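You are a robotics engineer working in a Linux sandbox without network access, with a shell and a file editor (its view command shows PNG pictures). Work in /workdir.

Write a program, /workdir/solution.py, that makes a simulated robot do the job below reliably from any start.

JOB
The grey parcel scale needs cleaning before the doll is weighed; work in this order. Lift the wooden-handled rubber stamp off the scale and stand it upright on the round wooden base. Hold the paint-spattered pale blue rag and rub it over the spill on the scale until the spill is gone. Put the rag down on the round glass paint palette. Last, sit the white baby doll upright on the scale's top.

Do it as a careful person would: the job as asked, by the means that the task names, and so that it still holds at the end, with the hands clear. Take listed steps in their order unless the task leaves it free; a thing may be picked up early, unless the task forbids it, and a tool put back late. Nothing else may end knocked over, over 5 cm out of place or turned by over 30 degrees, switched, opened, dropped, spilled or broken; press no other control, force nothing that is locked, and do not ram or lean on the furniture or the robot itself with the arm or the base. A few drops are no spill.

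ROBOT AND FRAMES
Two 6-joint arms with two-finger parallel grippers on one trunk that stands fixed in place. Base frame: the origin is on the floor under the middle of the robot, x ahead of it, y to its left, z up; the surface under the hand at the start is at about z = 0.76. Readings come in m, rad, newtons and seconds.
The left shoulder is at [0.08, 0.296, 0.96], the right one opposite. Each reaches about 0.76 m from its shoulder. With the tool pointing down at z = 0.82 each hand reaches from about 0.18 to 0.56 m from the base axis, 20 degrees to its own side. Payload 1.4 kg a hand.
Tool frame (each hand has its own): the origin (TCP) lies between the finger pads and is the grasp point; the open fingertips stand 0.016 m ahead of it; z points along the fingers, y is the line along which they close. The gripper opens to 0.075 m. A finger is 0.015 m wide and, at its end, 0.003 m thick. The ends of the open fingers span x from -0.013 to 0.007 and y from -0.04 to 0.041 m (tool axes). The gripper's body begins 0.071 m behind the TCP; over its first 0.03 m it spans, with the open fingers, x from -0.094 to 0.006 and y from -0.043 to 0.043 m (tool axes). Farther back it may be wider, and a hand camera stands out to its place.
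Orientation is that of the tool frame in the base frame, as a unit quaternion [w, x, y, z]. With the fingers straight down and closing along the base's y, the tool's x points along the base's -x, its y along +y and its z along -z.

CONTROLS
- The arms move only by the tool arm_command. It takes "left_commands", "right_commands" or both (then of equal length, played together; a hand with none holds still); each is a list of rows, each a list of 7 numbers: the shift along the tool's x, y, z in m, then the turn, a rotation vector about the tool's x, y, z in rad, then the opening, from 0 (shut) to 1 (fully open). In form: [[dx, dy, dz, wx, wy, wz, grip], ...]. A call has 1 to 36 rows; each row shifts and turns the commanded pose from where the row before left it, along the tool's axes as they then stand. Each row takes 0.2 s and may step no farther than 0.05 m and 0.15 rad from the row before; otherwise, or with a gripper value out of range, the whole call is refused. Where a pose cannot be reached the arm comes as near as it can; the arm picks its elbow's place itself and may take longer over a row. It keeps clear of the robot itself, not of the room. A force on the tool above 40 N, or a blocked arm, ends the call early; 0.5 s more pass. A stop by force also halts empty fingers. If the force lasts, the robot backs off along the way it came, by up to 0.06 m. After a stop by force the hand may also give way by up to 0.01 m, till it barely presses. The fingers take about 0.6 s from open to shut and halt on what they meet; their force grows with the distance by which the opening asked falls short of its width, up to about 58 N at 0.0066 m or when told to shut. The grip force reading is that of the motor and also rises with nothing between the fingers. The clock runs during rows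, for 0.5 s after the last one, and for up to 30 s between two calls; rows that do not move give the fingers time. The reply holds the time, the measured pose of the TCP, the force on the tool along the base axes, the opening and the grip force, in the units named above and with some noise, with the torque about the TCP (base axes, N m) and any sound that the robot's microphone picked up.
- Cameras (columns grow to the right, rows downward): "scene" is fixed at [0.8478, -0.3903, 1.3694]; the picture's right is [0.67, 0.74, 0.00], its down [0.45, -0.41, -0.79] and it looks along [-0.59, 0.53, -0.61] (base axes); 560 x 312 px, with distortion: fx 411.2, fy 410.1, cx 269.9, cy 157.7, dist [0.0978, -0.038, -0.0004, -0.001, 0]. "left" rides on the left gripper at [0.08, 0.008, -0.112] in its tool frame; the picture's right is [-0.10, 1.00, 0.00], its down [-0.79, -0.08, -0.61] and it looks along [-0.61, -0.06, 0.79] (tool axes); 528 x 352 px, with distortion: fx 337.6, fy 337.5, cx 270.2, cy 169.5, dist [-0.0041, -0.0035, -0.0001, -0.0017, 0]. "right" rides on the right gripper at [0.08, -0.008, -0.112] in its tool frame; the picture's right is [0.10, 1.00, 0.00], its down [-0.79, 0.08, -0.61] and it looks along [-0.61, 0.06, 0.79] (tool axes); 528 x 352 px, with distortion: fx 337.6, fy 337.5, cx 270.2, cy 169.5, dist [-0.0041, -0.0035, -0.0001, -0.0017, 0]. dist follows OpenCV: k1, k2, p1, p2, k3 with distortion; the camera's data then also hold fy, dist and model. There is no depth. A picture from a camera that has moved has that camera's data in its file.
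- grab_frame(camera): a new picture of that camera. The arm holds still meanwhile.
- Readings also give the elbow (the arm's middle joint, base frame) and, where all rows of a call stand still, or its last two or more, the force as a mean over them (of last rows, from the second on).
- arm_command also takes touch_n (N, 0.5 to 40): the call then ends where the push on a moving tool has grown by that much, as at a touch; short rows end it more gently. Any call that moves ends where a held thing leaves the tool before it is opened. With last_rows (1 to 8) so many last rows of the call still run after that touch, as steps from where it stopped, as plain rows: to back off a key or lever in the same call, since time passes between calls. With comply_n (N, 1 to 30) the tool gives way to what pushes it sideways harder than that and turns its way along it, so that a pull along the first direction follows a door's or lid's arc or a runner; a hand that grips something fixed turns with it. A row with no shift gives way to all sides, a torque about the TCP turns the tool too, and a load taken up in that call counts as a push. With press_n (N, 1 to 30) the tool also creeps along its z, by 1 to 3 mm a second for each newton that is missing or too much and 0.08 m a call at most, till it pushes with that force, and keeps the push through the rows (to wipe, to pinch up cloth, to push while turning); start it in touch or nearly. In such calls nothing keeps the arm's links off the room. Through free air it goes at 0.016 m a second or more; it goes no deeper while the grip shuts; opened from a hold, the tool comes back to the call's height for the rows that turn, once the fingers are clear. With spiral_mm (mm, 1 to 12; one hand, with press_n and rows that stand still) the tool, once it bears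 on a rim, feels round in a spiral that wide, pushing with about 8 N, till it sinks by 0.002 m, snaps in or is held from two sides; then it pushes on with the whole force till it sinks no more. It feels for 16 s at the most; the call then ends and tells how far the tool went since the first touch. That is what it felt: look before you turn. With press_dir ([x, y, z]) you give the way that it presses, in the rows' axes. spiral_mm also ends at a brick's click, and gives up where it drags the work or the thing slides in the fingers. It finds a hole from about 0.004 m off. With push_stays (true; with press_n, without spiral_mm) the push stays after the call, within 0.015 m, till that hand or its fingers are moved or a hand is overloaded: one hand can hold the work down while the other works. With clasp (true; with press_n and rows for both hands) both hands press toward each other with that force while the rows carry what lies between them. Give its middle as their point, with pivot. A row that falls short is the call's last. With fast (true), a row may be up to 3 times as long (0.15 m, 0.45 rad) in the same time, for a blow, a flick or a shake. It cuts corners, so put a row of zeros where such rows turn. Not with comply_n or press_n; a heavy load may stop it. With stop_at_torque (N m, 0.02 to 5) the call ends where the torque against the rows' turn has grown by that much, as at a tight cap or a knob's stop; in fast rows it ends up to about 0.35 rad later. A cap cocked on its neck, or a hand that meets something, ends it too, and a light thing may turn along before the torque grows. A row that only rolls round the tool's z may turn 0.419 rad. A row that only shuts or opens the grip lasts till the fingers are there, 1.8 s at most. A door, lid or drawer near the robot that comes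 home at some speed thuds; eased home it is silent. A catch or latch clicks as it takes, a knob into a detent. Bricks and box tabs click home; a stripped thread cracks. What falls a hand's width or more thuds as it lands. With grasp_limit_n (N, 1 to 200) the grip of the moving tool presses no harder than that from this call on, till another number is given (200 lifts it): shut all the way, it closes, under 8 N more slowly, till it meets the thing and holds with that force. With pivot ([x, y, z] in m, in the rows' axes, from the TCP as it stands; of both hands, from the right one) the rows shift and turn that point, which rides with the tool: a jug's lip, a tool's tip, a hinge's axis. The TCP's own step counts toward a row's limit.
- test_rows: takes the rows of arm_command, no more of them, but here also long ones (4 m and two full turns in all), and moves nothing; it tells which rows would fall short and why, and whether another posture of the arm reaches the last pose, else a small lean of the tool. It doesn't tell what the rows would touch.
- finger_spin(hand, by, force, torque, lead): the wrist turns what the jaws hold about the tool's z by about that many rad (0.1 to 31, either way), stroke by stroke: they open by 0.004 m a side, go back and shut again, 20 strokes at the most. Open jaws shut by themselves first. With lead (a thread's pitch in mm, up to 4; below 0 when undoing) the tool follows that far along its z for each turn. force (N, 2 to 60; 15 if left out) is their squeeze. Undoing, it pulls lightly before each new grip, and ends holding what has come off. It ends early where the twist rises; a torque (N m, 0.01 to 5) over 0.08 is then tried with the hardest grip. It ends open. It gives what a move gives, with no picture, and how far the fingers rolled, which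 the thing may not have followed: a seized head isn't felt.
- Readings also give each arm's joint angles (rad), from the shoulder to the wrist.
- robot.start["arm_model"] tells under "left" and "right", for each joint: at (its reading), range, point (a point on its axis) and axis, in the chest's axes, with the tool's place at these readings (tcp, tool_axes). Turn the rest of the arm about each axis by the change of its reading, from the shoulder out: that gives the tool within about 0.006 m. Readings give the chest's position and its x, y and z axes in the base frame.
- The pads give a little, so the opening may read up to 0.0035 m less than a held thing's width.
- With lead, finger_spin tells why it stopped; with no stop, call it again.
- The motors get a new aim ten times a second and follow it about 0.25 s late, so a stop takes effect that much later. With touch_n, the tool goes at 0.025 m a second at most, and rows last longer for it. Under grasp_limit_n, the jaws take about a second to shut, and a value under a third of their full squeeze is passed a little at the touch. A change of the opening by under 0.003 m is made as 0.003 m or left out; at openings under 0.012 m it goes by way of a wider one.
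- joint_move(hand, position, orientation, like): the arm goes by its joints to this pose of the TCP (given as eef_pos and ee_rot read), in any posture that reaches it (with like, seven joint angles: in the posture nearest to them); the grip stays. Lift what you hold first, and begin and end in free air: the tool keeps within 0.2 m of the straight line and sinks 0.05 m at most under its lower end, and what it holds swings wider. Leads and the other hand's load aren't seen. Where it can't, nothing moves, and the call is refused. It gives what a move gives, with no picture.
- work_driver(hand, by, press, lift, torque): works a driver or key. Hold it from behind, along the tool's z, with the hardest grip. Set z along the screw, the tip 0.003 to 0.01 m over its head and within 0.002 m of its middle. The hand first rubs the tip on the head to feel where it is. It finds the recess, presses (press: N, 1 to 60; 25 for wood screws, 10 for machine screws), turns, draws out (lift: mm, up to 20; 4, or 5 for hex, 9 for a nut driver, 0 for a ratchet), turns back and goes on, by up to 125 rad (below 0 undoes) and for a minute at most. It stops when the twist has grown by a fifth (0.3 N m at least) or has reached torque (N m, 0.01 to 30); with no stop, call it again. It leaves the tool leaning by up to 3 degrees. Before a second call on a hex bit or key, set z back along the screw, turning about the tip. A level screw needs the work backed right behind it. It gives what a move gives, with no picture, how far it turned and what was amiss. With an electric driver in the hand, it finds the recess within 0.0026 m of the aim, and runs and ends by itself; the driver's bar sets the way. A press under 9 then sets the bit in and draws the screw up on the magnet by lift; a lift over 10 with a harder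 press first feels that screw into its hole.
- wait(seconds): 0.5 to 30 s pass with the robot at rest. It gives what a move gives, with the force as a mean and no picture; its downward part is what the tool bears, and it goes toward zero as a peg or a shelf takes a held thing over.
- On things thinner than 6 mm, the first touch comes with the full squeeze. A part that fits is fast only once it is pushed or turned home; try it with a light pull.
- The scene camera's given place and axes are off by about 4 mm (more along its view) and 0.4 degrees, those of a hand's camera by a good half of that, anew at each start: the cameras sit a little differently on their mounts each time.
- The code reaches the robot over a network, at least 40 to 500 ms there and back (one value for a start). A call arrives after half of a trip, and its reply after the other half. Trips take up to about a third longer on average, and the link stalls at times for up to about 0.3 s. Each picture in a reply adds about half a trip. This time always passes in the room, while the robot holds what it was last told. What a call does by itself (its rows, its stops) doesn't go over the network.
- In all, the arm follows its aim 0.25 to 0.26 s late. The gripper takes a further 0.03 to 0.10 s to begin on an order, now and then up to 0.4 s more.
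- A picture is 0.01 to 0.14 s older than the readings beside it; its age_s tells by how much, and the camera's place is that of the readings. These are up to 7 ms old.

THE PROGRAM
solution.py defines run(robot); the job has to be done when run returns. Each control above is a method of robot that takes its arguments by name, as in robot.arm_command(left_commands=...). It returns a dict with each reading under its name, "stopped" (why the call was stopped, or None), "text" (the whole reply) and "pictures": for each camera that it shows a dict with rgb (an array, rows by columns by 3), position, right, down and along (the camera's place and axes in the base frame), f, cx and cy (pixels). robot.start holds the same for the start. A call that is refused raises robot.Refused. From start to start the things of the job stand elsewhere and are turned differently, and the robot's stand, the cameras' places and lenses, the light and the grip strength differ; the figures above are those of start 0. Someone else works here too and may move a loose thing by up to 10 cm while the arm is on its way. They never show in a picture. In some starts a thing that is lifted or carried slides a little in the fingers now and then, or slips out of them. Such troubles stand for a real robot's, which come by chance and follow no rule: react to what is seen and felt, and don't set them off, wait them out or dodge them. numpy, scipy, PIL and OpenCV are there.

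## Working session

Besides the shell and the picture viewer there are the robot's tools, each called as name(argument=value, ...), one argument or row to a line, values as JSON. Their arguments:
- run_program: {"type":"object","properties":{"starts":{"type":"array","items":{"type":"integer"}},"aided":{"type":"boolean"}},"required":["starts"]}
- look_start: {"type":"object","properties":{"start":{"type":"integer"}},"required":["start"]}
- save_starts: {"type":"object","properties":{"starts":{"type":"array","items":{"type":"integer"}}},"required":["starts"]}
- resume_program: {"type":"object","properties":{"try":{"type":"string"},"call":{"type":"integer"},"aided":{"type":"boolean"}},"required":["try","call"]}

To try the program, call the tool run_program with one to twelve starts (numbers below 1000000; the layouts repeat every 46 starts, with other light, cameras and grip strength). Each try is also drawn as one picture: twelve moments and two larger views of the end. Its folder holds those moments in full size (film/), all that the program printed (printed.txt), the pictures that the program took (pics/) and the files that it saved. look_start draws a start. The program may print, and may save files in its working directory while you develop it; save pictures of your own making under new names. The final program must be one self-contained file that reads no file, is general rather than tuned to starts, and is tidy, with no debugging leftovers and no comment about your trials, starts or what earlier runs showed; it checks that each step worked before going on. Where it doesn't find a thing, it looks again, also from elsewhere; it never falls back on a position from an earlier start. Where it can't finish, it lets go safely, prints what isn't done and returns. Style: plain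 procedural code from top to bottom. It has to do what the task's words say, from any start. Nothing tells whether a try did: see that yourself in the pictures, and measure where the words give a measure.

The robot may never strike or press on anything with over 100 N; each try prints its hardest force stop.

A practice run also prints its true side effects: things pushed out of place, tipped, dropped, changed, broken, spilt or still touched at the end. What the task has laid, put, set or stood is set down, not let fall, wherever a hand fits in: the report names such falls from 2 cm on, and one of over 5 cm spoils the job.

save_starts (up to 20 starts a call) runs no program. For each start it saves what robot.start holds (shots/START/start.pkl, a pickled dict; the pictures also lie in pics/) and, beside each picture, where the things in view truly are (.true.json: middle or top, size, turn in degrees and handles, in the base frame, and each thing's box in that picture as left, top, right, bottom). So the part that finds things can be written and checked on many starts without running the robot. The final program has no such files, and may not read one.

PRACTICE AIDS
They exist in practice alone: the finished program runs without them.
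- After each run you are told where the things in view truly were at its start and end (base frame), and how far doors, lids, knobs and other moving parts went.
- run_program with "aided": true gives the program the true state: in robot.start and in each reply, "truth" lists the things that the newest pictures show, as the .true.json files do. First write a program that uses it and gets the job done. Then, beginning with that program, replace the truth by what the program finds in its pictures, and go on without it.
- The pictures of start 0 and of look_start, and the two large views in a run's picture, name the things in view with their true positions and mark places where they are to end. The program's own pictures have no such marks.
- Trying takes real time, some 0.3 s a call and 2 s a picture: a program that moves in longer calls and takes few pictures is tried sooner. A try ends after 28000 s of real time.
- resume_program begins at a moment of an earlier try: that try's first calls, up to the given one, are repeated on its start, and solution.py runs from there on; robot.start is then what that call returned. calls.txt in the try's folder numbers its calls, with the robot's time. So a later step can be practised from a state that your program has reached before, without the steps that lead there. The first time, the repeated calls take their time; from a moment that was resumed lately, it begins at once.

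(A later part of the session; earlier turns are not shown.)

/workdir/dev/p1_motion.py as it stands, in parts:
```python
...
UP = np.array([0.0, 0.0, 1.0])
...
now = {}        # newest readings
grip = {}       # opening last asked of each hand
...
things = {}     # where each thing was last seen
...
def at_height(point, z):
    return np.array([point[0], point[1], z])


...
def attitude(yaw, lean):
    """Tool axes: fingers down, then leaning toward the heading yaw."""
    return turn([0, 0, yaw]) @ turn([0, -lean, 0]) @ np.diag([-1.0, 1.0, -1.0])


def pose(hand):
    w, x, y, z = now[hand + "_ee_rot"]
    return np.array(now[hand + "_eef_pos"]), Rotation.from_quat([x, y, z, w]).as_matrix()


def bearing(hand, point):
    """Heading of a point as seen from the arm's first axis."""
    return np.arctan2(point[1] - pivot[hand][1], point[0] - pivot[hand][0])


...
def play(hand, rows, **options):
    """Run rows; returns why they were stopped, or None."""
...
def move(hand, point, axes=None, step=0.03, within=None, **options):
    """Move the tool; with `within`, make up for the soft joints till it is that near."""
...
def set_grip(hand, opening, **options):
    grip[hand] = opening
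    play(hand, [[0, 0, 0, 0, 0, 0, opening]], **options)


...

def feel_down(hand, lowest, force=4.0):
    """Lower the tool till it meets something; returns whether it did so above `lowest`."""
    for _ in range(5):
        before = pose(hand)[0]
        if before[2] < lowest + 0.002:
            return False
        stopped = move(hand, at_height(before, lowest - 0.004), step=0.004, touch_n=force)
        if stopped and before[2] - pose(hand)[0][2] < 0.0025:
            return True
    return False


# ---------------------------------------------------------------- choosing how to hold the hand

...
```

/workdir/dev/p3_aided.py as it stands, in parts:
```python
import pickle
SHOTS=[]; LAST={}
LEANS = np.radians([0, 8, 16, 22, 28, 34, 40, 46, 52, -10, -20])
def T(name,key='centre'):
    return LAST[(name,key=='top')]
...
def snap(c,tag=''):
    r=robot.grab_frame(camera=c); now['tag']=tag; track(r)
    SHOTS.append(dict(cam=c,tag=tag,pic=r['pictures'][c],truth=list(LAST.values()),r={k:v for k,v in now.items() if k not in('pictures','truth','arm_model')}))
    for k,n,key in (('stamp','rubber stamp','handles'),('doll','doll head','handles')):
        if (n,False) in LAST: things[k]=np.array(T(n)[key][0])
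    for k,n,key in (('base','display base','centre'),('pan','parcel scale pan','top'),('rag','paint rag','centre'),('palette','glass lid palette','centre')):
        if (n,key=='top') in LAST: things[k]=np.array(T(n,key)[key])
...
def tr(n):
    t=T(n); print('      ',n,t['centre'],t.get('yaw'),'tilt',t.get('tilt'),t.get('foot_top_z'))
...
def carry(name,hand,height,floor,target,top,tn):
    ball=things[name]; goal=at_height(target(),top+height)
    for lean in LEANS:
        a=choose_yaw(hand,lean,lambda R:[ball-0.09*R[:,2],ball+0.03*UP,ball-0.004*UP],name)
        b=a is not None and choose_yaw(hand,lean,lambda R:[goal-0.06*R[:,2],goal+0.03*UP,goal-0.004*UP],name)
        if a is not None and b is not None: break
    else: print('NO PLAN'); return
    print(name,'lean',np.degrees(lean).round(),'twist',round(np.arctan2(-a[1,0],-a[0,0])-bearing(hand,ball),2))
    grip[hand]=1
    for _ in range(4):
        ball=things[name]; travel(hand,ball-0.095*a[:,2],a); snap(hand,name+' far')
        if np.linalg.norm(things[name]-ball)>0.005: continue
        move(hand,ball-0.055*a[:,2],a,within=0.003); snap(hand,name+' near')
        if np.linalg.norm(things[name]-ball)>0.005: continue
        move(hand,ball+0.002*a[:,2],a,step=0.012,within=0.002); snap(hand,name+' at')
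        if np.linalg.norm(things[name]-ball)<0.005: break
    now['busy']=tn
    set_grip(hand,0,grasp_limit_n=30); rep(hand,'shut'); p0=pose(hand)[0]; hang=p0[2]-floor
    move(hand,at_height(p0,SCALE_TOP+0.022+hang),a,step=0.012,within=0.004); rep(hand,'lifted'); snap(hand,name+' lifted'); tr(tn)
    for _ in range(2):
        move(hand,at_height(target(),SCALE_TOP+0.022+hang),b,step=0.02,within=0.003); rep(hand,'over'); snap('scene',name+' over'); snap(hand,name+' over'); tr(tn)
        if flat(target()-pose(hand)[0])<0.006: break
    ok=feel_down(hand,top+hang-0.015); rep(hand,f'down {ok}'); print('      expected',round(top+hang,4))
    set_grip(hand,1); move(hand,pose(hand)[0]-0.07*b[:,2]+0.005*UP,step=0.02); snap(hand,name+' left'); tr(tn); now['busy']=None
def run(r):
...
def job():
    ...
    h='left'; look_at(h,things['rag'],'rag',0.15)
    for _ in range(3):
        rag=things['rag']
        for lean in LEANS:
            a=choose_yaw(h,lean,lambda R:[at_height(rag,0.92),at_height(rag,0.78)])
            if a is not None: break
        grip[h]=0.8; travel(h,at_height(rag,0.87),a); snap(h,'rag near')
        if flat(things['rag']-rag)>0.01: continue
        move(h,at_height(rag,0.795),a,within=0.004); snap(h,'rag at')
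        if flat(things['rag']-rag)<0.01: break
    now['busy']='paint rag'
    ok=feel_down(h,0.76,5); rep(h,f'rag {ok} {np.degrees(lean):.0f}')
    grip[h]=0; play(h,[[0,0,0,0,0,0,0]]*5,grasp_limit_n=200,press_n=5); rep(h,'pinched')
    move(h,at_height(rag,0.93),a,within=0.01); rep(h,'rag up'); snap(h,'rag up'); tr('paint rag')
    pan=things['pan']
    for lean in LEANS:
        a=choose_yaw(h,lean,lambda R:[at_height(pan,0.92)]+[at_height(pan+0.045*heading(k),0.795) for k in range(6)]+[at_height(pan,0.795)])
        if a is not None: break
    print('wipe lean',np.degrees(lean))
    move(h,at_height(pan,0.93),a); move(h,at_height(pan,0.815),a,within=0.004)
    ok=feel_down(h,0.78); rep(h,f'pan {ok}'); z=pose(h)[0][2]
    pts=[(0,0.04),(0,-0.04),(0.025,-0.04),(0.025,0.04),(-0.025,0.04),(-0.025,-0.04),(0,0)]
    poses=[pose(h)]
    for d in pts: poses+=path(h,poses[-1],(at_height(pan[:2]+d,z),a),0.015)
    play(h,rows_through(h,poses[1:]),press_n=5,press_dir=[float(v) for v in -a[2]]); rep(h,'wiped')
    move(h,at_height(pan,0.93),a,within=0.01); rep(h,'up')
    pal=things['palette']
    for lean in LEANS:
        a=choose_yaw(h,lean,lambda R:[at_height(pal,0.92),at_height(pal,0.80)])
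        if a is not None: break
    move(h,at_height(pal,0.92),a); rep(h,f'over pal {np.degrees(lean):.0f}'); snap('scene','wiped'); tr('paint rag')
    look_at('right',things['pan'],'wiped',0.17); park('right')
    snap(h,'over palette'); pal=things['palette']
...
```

run_program(
  starts=[0,5],
  aided=true,
)

```text
start 0: the program ran to its end; ended at 135 s after 118 calls; force stops 0; side effects: doll tipped; stamp tipped; stamp was dropped, not set down; rubber stamp was let fall 6 cm into its place; picture: runs/006_start0/film.png
truly, at the start (base frame, m): rubber stamp middle [0.349, 0.114, 0.817], turned -11.0 degrees; display base top [0.501, -0.034, 0.771], turned 106.0 degrees; paint rag middle [0.253, 0.358, 0.761], its own corners [[0.143, 0.451, 0.761], [0.158, 0.254, 0.761], [0.356, 0.268, 0.761], [0.341, 0.465, 0.761]], 100% lying open; glass lid palette middle [0.493, 0.36, 0.768], turned -159.0 degrees; baby doll middle [0.23, -0.223, 0.795], turned -106.0 degrees; parcel scale pan top [0.298, 0.12, 0.778], turned -90.0 degrees; doll head middle [0.232, -0.224, 0.86], turned to -0.0 degrees (shut 0.0, open 90.0); parcel scale tare button middle [0.194, 0.065, 0.779], slid to -0.0 (shut 0.0, open 0.002); doll left arm middle [0.257, -0.195, 0.805], turned to -0.0 degrees (shut 0.0, open 60.0); parcel scale middle [0.28, 0.12, 0.769], turned -90.0 degrees; doll left leg middle [0.267, -0.207, 0.771], turned to 0.0 degrees (shut 0.0, open 80.0); doll right arm middle [0.238, -0.261, 0.805], turned to -0.0 degrees (shut 0.0, open 60.0); doll right leg middle [0.253, -0.256, 0.771], turned to 0.0 degrees (shut 0.0, open 80.0); display base middle [0.501, -0.034, 0.766], turned 106.0 degrees; moss bag middle [0.529, 0.09, 0.77];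 silicone finger cap middle [0.448, 0.508, 0.767], turned 161.0 degrees
truly, at the end (base frame, m): rubber stamp middle [0.544, 0.022, 0.784], turned -37.0 degrees; display base top [0.501, -0.034, 0.771], turned 106.0 degrees; paint rag middle [0.253, 0.358, 0.761], its own corners [[0.143, 0.451, 0.761], [0.158, 0.254, 0.761], [0.356, 0.268, 0.761], [0.341, 0.465, 0.761]], 100% lying open; glass lid palette middle [0.493, 0.36, 0.768], turned -159.0 degrees; baby doll middle [0.282, 0.072, 0.805], turned -43.0 degrees; parcel scale pan top [0.295, 0.115, 0.778], turned -91.0 degrees; silicone finger cap middle [0.448, 0.508, 0.767], turned 161.0 degrees; silicone finger cap middle [0.5, 0.523, 0.767], turned -137.0 degrees; doll left leg middle [0.304, 0.09, 0.842], turned to 0.0 degrees (shut 0.0, open 80.0); parcel scale middle [0.277, 0.115, 0.769], turned -91.0 degrees; doll left arm middle [0.271, 0.072, 0.844], turned to -0.0 degrees (shut 0.0, open 60.0); silicone finger cap middle [0.53, 0.601, 0.767], turned -161.0 degrees; doll right leg middle [0.328, 0.067, 0.803], turned to 0.0 degrees (shut 0.0, open 80.0); glue gun trigger middle [0.563, 0.65, 0.777], turned to -0.0 degrees (shut 0.0, open 17.0)
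truly, parts that move: doll head turns from 0 (shut) to 90 (open) degrees: -0 at the start, -0.1 to -0 on the way, -0.1 at the end; parcel scale tare button slides from 0 (shut) to 2 (open) mm: -0 at the start, -0 to -0 on the way, -0 at the end; doll left arm turns from 0 (shut) to 60 (open) degrees: -0 at the start, -0 to -0 on the way, -0 at the end; doll left leg turns from 0 (shut) to 80 (open) degrees: 0 at the start, 0 to 0 on the way, 0 at the end; doll right arm turns from 0 (shut) to 60 (open) degrees: -0 at the start, -0 to 0.3 on the way, 0.3 at the end; doll right leg turns from 0 (shut) to 80 (open) degrees: 0 at the start, 0 to 0 on the way, 0 at the end; glue gun trigger turns from 0 (shut) to 17 (open) degrees: -0 at the start, -0 to -0 on the way, -0 at the end
stamp lean 16.0 twist 0.0
  38.9 shut       r [0.3487 0.1136 0.8314] F [-1.0, -1.7, 0.1] op 0.0294 28.2 
  40.6 lifted     r [0.3495 0.1142 0.8547] F [-1.6, -1.1, -3.1] op 0.0294 29.1 
       rubber stamp [0.354, 0.112, 0.84] -11.0 tilt 0 [0.8, 0.879]
  44.2 over       r [ 0.501  -0.0337  0.8548] F [-6.3, -3.6, -1.4] op 0.0294 29.3 
       rubber stamp [0.503, -0.033, 0.842] -35.0 tilt 1 [0.803, 0.881]
  45.4 down True  r [ 0.5005 -0.0343  0.8568] F [2.8, 2.3, -0.7] op 0.0294 28.7 stopped in row 2 (right hand): the force on the tool changed by as much as was asked; the commanded pose now l
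      expected 0.8254
       rubber stamp [0.544, 0.022, 0.784] -37.0 tilt 96 [0.765, 0.804]
  63.8 rag True 0 l [0.2494 0.3569 0.7784] F [-0.3, 0.8, 0.8] op 0.0601 0.0 stopped in row 2 (left hand): the force on the tool changed by as much as was asked; the commanded pose now li
  65.7 pinched    l [0.2509 0.3572 0.7771] F [-1.2, 0.7, 8.2] op 0.0 44.4 
  67.5 rag up     l [0.2506 0.3574 0.9217] F [3.3, -1.0, -2.4] op 0.0 44.4 
       paint rag [0.253, 0.358, 0.761] None tilt None None
wipe lean 0.0
  75.5 pan True   l [0.2965 0.1203 0.7943] F [0.7, -0.5, 0.8] op 0.0 44.7 stopped in row 3 (left hand): the force on the tool changed by as much as was asked; the commanded pose now li
  82.3 wiped      l [0.2971 0.106  0.7938] F [0.4, -4.8, 8.6] op 0.0 44.4 
  84.6 up         l [0.2997 0.1211 0.9303] F [-0.6, 1.5, -2.3] op 0.0 45.0 
  87.8 over pal 0 l [0.4954 0.3555 0.9272] F [-9.9, -1.6, -2.4] op 0.0 44.5 
       paint rag [0.253, 0.358, 0.761] None tilt None None
   MOVED parcel scale [0.28  0.12  0.769] -> [0.277 0.115 0.769] -91.0 0 at 92.1 wiped
 100.6 pal down   l [0.4932 0.3607 0.8102] F [-0.4, -0.9, 0.4] op 0.0 44.7 
      rag-pal [-0.24  -0.002 -0.007] corner r [0.165 0.185 0.362 0.351]
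doll lean 16.0 twist 0.3
 118.0 shut       r [ 0.2318 -0.2231  0.8573] F [2.3, 0.1, -0.3] op 0.0544 27.6 
 120.2 lifted     r [ 0.2323 -0.2227  0.8977] F [-0.6, -1.0, -1.8] op 0.0544 28.5 
       baby doll [0.233, -0.225, 0.836] -106.0 tilt 0 [0.8, 0.871]
 125.8 over       r [0.2956 0.1157 0.8974] F [-2.6, -5.8, -1.8] op 0.0544 27.9 
       baby doll [0.298, 0.11, 0.833] -87.0 tilt 1 [0.797, 0.869]
 127.1 down True  r [0.2952 0.1139 0.8966] F [-4.7, -8.7, -2.5] op 0.0544 27.8 stopped in row 3 (right hand): the force on the tool changed by as much as was asked; the commanded pose now l
      expected 0.8753
       baby doll [0.282, 0.072, 0.805] -43.0 tilt 85 [0.76, 0.85]

start 5: the program ran to its end; ended at 147 s after 117 calls; force stops 0; side effects: none; picture: runs/006_start5/film.png
truly, at the start (base frame, m): rubber stamp middle [0.39, 0.117, 0.817], turned 79.0 degrees; display base top [0.568, -0.029, 0.771], turned -72.0 degrees; paint rag middle [0.303, 0.358, 0.761], its own corners [[0.193, 0.451, 0.761], [0.208, 0.254, 0.761], [0.406, 0.268, 0.761], [0.391, 0.465, 0.761]], 100% lying open; glass lid palette middle [0.527, 0.359, 0.768], turned -85.0 degrees; baby doll middle [0.365, -0.024, 0.795], turned -172.0 degrees; parcel scale pan top [0.348, 0.12, 0.778], turned -90.0 degrees; doll head middle [0.365, -0.026, 0.86], turned to -0.0 degrees (shut 0.0, open 90.0); doll right arm middle [0.333, -0.047, 0.805], turned to -0.0 degrees (shut 0.0, open 60.0); parcel scale tare button middle [0.244, 0.065, 0.779], slid to -0.0 (shut 0.0, open 0.002); doll left arm middle [0.402, -0.037, 0.805], turned to -0.0 degrees (shut 0.0, open 60.0); doll right leg middle [0.344, -0.059, 0.771], turned to -0.0 degrees (shut 0.0, open 80.0);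 parcel scale middle [0.33, 0.12, 0.769], turned -90.0 degrees; doll left leg middle [0.395, -0.051, 0.771], turned to -0.0 degrees (shut 0.0, open 80.0); display base middle [0.568, -0.029, 0.766], turned -72.0 degrees; moss bag middle [0.579, 0.09, 0.77]; silicone finger cap middle [0.498, 0.507, 0.767], turned 161.0 degrees
truly, at the end (base frame, m): rubber stamp middle [0.575, -0.037, 0.811], turned 58.0 degrees; display base top [0.568, -0.029, 0.771], turned -72.0 degrees; paint rag middle [0.303, 0.348, 0.761], its own corners [[0.193, 0.44, 0.761], [0.209, 0.244, 0.761], [0.407, 0.258, 0.761], [0.391, 0.455, 0.761]], 100% lying open; glass lid palette middle [0.527, 0.359, 0.768], turned -85.0 degrees; baby doll middle [0.351, 0.11, 0.813], turned -157.0 degrees; silicone finger cap middle [0.498, 0.507, 0.767], turned 161.0 degrees; doll head middle [0.352, 0.108, 0.878], turned to 0.1 degrees (shut 0.0, open 90.0); silicone finger cap middle [0.55, 0.523, 0.767], turned -137.0 degrees; doll left arm middle [0.39, 0.106, 0.823], turned to -0.0 degrees (shut 0.0, open 60.0); parcel scale middle [0.328, 0.111, 0.769], turned -91.0 degrees; doll right arm middle [0.326, 0.079, 0.823], turned to -0.0 degrees (shut 0.0, open 60.0); doll left leg middle [0.386, 0.091, 0.789], turned to 0.0 degrees (shut 0.0, open 80.0); doll right leg middle [0.339, 0.071, 0.789], turned to 0.0 degrees (shut 0.0, open 80.0); parcel scale tare button middle [0.241, 0.057, 0.779], slid to -0.0 (shut 0.0, open 0.002); silicone finger cap middle [0.58, 0.601, 0.767], turned -161.0 degrees
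truly, parts that move: doll head turns from 0 (shut) to 90 (open) degrees: -0 at the start, -0 to 0.1 on the way, 0.1 at the end; doll right arm turns from 0 (shut) to 60 (open) degrees: -0 at the start, -0 to -0 on the way, -0 at the end; parcel scale tare button slides from 0 (shut) to 2 (open) mm: -0 at the start, -0 to -0 on the way, -0 at the end; doll left arm turns from 0 (shut) to 60 (open) degrees: -0 at the start, -0 to -0 on the way, -0 at the end; doll right leg turns from 0 (shut) to 80 (open) degrees: -0 at the start, -0 to -0 on the way, 0 at the end; doll left leg turns from 0 (shut) to 80 (open) degrees: -0 at the start, -0 to -0 on the way, 0 at the end; glue gun trigger turns from 0 (shut) to 17 (open) degrees: -0 at the start, -0 to -0 on the way, -0 at the end
stamp lean 34.0 twist -0.3
  41.2 shut       r [0.3927 0.1196 0.8374] F [-1.4, -2.8, 0.4] op 0.0304 26.2 
  43.4 lifted     r [0.393  0.1197 0.8593] F [0.6, -0.3, -3.0] op 0.0304 25.7 
       rubber stamp [0.384, 0.129, 0.838] 82.0 tilt 1 [0.798, 0.877]
  48.5 over       r [ 0.5683 -0.0295  0.8593] F [-5.1, -3.0, 0.0] op 0.0304 26.1 
       rubber stamp [0.562, -0.025, 0.84] 75.0 tilt 2 [0.8, 0.88]
  51.2 down True  r [ 0.5663 -0.0305  0.855 ] F [-3.4, -2.3, -0.4] op 0.0304 26.2 stopped in row 3 (right hand): the force on the tool changed by as much as was asked; the commanded pose now l
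      expected 0.8314
       rubber stamp [0.575, -0.037, 0.811] 58.0 tilt 0 [0.772, 0.85]
  71.5 rag True 0 l [0.3009 0.3593 0.7774] F [-3.3, -1.5, 2.0] op 0.0601 0.0 stopped in row 3 (left hand): the force on the tool changed by as much as was asked; the commanded pose now li
  73.5 pinched    l [0.3025 0.3593 0.7758] F [-2.2, -0.3, 7.4] op 0.0 39.8 
  76.3 rag up     l [0.3035 0.3579 0.9301] F [2.2, 0.2, -0.8] op 0.0 40.2 
       paint rag [0.303, 0.348, 0.761] None tilt None None
wipe lean 28.0
  85.9 pan True   l [0.3476 0.118  0.7955] F [1.7, -1.8, 0.0] op 0.0 40.2 stopped in row 3 (left hand): the force on the tool changed by as much as was asked; the commanded pose now li
  92.8 wiped      l [0.3559 0.1058 0.7945] F [-4.3, -0.8, 4.5] op 0.0 40.2 
  95.3 up         l [0.3474 0.1219 0.9305] F [1.9, -2.1, -0.6] op 0.0 40.3 
  98.8 over pal 16 l [0.5306 0.3526 0.9262] F [-10.9, -1.6, -3.1] op 0.0 40.2 
       paint rag [0.303, 0.348, 0.761] None tilt None None
   MOVED parcel scale [0.33  0.12  0.769] -> [0.328 0.111 0.769] -91.0 0 at 103.1 wiped
 110.7 pal down   l [0.5274 0.3594 0.8101] F [7.6, 1.2, 0.3] op 0.0 39.6 
      rag-pal [-0.224 -0.011 -0.007] corner r [0.157 0.166 0.344 0.338]
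doll lean 16.0 twist 0.0
 131.6 shut       r [ 0.3646 -0.025   0.8553] F [-0.2, -1.4, 0.0] op 0.0545 30.4 
 133.9 lifted     r [ 0.3631 -0.0268  0.8949] F [-0.5, -1.0, -1.7] op 0.0545 30.6 
       baby doll [0.36, -0.023, 0.836] -171.0 tilt 7 [0.796, 0.876]
 137.4 over       r [0.3476 0.1112 0.8969] F [2.8, 2.2, 0.4] op 0.0545 30.2 
       baby doll [0.345, 0.117, 0.837] -158.0 tilt 8 [0.796, 0.877]
 139.0 down True  r [0.3461 0.1096 0.8946] F [-3.1, -5.6, -1.7] op 0.0545 30.8 stopped in row 2 (right hand): the force on the tool changed by as much as was asked; the commanded pose now l
      expected 0.8733
       baby doll [0.351, 0.11, 0.813] -157.0 tilt 0 [0.778, 0.849]
```

```bash
cd /workdir/dev; cat p1_motion.py p3_aided.py - > ../solution.py <<'E'
def job():
    h='left'; rag=things.setdefault('rag',np.array(T('paint rag')['centre'])); a=attitude(bearing(h,rag),0)
    for op,F in ((0.8,5),(0.8,10),(0.8,14),(0.8,18),(0.8,24)):
        grip[h]=op; move(h,at_height(rag,0.86),a); move(h,at_height(rag,0.79),a,within=0.003); f0=now['left_wrist_force'][2]
        for i in range(20):
            play(h,[[0,0,0.003,0,0,0,op]])
            if now['left_wrist_force'][2]>F: break
        z=pose(h)[0][2]; f=now['left_wrist_force'][2]; t0=now['clock']; tq=now['left_wrist_torque']
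        set_grip(h,0); print(op,F,'z',z,'f',f,tq,'dt',round(now['clock']-t0,1),now['left_opening'],now['left_finger_force'],end=' | ')
        move(h,at_height(rag,0.85)); snap(h); print(now['left_opening'],now['left_finger_force'],T('paint rag')['centre'])
        if now['left_opening']>0.001: break
E
```

```text
(no output)
```

run_program(
  starts=[0,5],
  aided=true,
)

```text
start 0: the program ran to its end; ended at 21 s after 22 calls; force stops 0; side effects: rag is still touched; picture: runs/007_start0/film.png
truly, at the start (base frame, m): rubber stamp middle [0.349, 0.114, 0.817], turned -11.0 degrees; display base top [0.501, -0.034, 0.771], turned 106.0 degrees; paint rag middle [0.253, 0.358, 0.761], its own corners [[0.143, 0.451, 0.761], [0.158, 0.254, 0.761], [0.356, 0.268, 0.761], [0.341, 0.465, 0.761]], 100% lying open; glass lid palette middle [0.493, 0.36, 0.768], turned -159.0 degrees; baby doll middle [0.23, -0.223, 0.795], turned -106.0 degrees; parcel scale pan top [0.298, 0.12, 0.778], turned -90.0 degrees; doll head middle [0.232, -0.224, 0.86], turned to -0.0 degrees (shut 0.0, open 90.0); parcel scale tare button middle [0.194, 0.065, 0.779], slid to -0.0 (shut 0.0, open 0.002); doll left arm middle [0.257, -0.195, 0.805], turned to -0.0 degrees (shut 0.0, open 60.0); parcel scale middle [0.28, 0.12, 0.769], turned -90.0 degrees; doll left leg middle [0.267, -0.207, 0.771], turned to 0.0 degrees (shut 0.0, open 80.0); doll right arm middle [0.238, -0.261, 0.805], turned to -0.0 degrees (shut 0.0, open 60.0); doll right leg middle [0.253, -0.256, 0.771], turned to 0.0 degrees (shut 0.0, open 80.0); display base middle [0.501, -0.034, 0.766], turned 106.0 degrees; moss bag middle [0.529, 0.09, 0.77]; silicone finger cap middle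 [0.448, 0.508, 0.767], turned 161.0 degrees
truly, at the end (base frame, m): rubber stamp middle [0.349, 0.114, 0.817], turned -11.0 degrees; display base top [0.501, -0.034, 0.771], turned 106.0 degrees; paint rag middle [0.246, 0.369, 0.791], its own corners [[0.138, 0.42, 0.761], [0.218, 0.282, 0.761], [0.307, 0.35, 0.761], [0.333, 0.44, 0.761]], 56% lying open; glass lid palette middle [0.493, 0.36, 0.768], turned -159.0 degrees; baby doll middle [0.23, -0.223, 0.795], turned -106.0 degrees; parcel scale pan top [0.298, 0.12, 0.778], turned -90.0 degrees; doll head middle [0.232, -0.224, 0.86], turned to -0.0 degrees (shut 0.0, open 90.0); parcel scale tare button middle [0.194, 0.065, 0.779], slid to -0.0 (shut 0.0, open 0.002); doll left arm middle [0.257, -0.195, 0.805], turned to -0.0 degrees (shut 0.0, open 60.0); parcel scale middle [0.28, 0.12, 0.769], turned -90.0 degrees; silicone finger cap middle [0.448, 0.508, 0.767], turned 161.0 degrees; doll left leg middle [0.267, -0.207, 0.771], turned to 0.0 degrees (shut 0.0, open 80.0); doll right arm middle [0.238, -0.261, 0.805], turned to -0.0 degrees (shut 0.0, open 60.0); doll right leg middle [0.253, -0.256, 0.771], turned to 0.0 degrees (shut 0.0, open 80.0); silicone finger cap middle [0.5, 0.523, 0.767], turned -137.0 degrees; display base middle [0.501, -0.034, 0.766], turned 106.0 degrees
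truly, parts that move: doll head turns from 0 (shut) to 90 (open) degrees: -0 at the start, -0 to -0 on the way, -0 at the end; parcel scale tare button slides from 0 (shut) to 2 (open) mm: -0 at the start, -0 to -0 on the way, -0 at the end; doll left arm turns from 0 (shut) to 60 (open) degrees: -0 at the start, -0 to -0 on the way, -0 at the end; doll left leg turns from 0 (shut) to 80 (open) degrees: 0 at the start, 0 to 0 on the way, 0 at the end; doll right arm turns from 0 (shut) to 60 (open) degrees: -0 at the start, -0 to -0 on the way, -0 at the end; doll right leg turns from 0 (shut) to 80 (open) degrees: 0 at the start, 0 to 0 on the way, 0 at the end
0.8 5 z 0.7776 f 6.2 [-0.07, -0.01, 0.05] dt 1.9 0.0 39.0 |    MOVED paint rag [0.253 0.358 0.761] -> [0.244 0.382 0.761] None None at 10.1 
0.0 39.0 [0.244, 0.382, 0.761]
0.8 10 z 0.7774 f 10.1 [-0.21, -0.07, 0.03] dt 2.0 0.0021 57.7 |    MOVED paint rag [0.244 0.382 0.761] -> [0.246 0.369 0.791] None None at 21.2 
0.0021 57.5 [0.246, 0.369, 0.791]

start 5: the program ran to its end; ended at 25 s after 24 calls; force stops 0; side effects: rag is still touched; picture: runs/007_start5/film.png
truly, at the start (base frame, m): rubber stamp middle [0.39, 0.117, 0.817], turned 79.0 degrees; display base top [0.568, -0.029, 0.771], turned -72.0 degrees; paint rag middle [0.303, 0.358, 0.761], its own corners [[0.193, 0.451, 0.761], [0.208, 0.254, 0.761], [0.406, 0.268, 0.761], [0.391, 0.465, 0.761]], 100% lying open; glass lid palette middle [0.527, 0.359, 0.768], turned -85.0 degrees; baby doll middle [0.365, -0.024, 0.795], turned -172.0 degrees; parcel scale pan top [0.348, 0.12, 0.778], turned -90.0 degrees; doll head middle [0.365, -0.026, 0.86], turned to -0.0 degrees (shut 0.0, open 90.0); doll right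 arm middle [0.333, -0.047, 0.805], turned to -0.0 degrees (shut 0.0, open 60.0); parcel scale tare button middle [0.244, 0.065, 0.779], slid to -0.0 (shut 0.0, open 0.002); doll left arm middle [0.402, -0.037, 0.805], turned to -0.0 degrees (shut 0.0, open 60.0); doll right leg middle [0.344, -0.059, 0.771], turned to -0.0 degrees (shut 0.0, open 80.0); parcel scale middle [0.33, 0.12, 0.769], turned -90.0 degrees; doll left leg middle [0.395, -0.051, 0.771], turned to -0.0 degrees (shut 0.0, open 80.0); display base middle [0.568, -0.029, 0.766], turned -72.0 degrees; moss bag middle [0.579, 0.09, 0.77]; silicone finger cap middle [0.498, 0.507, 0.767], turned 161.0 degrees
truly, at the end (base frame, m): rubber stamp middle [0.39, 0.117, 0.817], turned 79.0 degrees; display base top [0.568, -0.029, 0.771], turned -72.0 degrees; paint rag middle [0.306, 0.333, 0.785], its own corners [[0.223, 0.336, 0.761], [0.218, 0.248, 0.761], [0.413, 0.283, 0.761], [0.366, 0.417, 0.761]], 59% lying open; glass lid palette middle [0.527, 0.359, 0.768], turned -85.0 degrees; baby doll middle [0.365, -0.024, 0.795], turned -172.0 degrees; parcel scale pan top [0.348, 0.12, 0.778], turned -90.0 degrees; doll head middle [0.365, -0.026, 0.86], turned to -0.0 degrees (shut 0.0, open 90.0); doll right arm middle [0.333, -0.047, 0.805], turned to -0.0 degrees (shut 0.0, open 60.0); parcel scale tare button middle [0.244, 0.065, 0.779], slid to -0.0 (shut 0.0, open 0.002); doll left arm middle [0.402, -0.037, 0.805], turned to -0.0 degrees (shut 0.0, open 60.0); doll right leg middle [0.344, -0.059, 0.771], turned to -0.0 degrees (shut 0.0, open 80.0); parcel scale middle [0.33, 0.12, 0.769], turned -90.0 degrees; doll left leg middle [0.395, -0.051, 0.771], turned to -0.0 degrees (shut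 0.0, open 80.0); silicone finger cap middle [0.498, 0.507, 0.767], turned 161.0 degrees; silicone finger cap middle [0.55, 0.523, 0.767], turned -137.0 degrees; display base middle [0.568, -0.029, 0.766], turned -72.0 degrees
truly, parts that move: doll head turns from 0 (shut) to 90 (open) degrees: -0 at the start, -0 to -0 on the way, -0 at the end; doll right arm turns from 0 (shut) to 60 (open) degrees: -0 at the start, -0 to -0 on the way, -0 at the end; parcel scale tare button slides from 0 (shut) to 2 (open) mm: -0 at the start, -0 to -0 on the way, -0 at the end; doll left arm turns from 0 (shut) to 60 (open) degrees: -0 at the start, -0 to -0 on the way, -0 at the end; doll right leg turns from 0 (shut) to 80 (open) degrees: -0 at the start, -0 to -0 on the way, -0 at the end; doll left leg turns from 0 (shut) to 80 (open) degrees: -0 at the start, -0 to -0 on the way, -0 at the end
0.8 5 z 0.777 f 6.5 [0.1, 0.03, 0.05] dt 1.3 0.0 40.1 |    MOVED paint rag [0.303 0.358 0.761] -> [0.308 0.331 0.761] None None at 10.1 
0.0 40.3 [0.308, 0.331, 0.761]
0.8 10 z 0.7766 f 12.4 [0.33, -0.02, -0.01] dt 2.1 0.002 52.1 |    MOVED paint rag [0.308 0.331 0.761] -> [0.306 0.333 0.785] None None at 24.3 
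0.002 51.8 [0.306, 0.333, 0.785]
```

```bash
cd /workdir/dev; python3 - <<'E'
s=open('p1_motion.py').read()
a=s.index('def feel_down'); b=s.index('# ---------------------------------------------------------------- choosing')
s=s[:a]+'''def nudge(hand, shift):
    """Shift the commanded pose by a small vector of the base frame."""
    local = pose(hand)[1].T @ shift
    return play(hand, [[float(v) for v in (*local, 0, 0, 0, grip[hand])]])


def feel_down(hand, lowest, force=None):
    """Lower the tool in small steps till it stalls, then on till it presses with `force`.

    Friction in the joints makes the force reading too unsure to tell a light touch.
    Returns whether the tool met something above `lowest`."""
    if nudge(hand, -0.010 * UP):
        return False
    heights = [pose(hand)[0][2]]
    while len(heights) < 3 or heights[-3] - heights[-1] > 0.0025:
        if heights[-1] < lowest or nudge(hand, -0.003 * UP):
            return False
        heights.append(pose(hand)[0][2])
    for _ in range(12 if force else 0):
        if now[hand + "_wrist_force"][2] > force or nudge(hand, -0.003 * UP):
            break
    return True


'''+s[b:]
open('p1_motion.py','w').write(s)
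s=open('p3_aided.py').read()
s=s.replace("SHOTS=[]; LAST={}","SHOTS=[]; LAST={}\ndef print(*a): open('log.txt','a').write(' '.join(map(str,a))+'\\n')")
s=s.replace("ok=feel_down(h,0.76,5)","ok=feel_down(h,0.76,14)").replace("grip[h]=0; play(h,[[0,0,0,0,0,0,0]]*5,grasp_limit_n=200,press_n=5)","set_grip(h,0)")
s=s.replace("    set_grip(hand,1); move(hand,pose","    nudge(hand,0.004*UP); snap(hand,name+' down'); tr(tn); set_grip(hand,1); snap(hand,name+' open'); tr(tn); move(hand,pose")
s=s.replace("press_n=5,press_dir","press_n=3,press_dir").replace("at_height(pan,0.815)","at_height(pan,0.82)").replace("at_height(rag,0.795)","at_height(rag,0.80)")
open('p3_aided.py','w').write(s)
E
cat p1_motion.py p3_aided.py > ../solution.py
```

```text
(no output)
```

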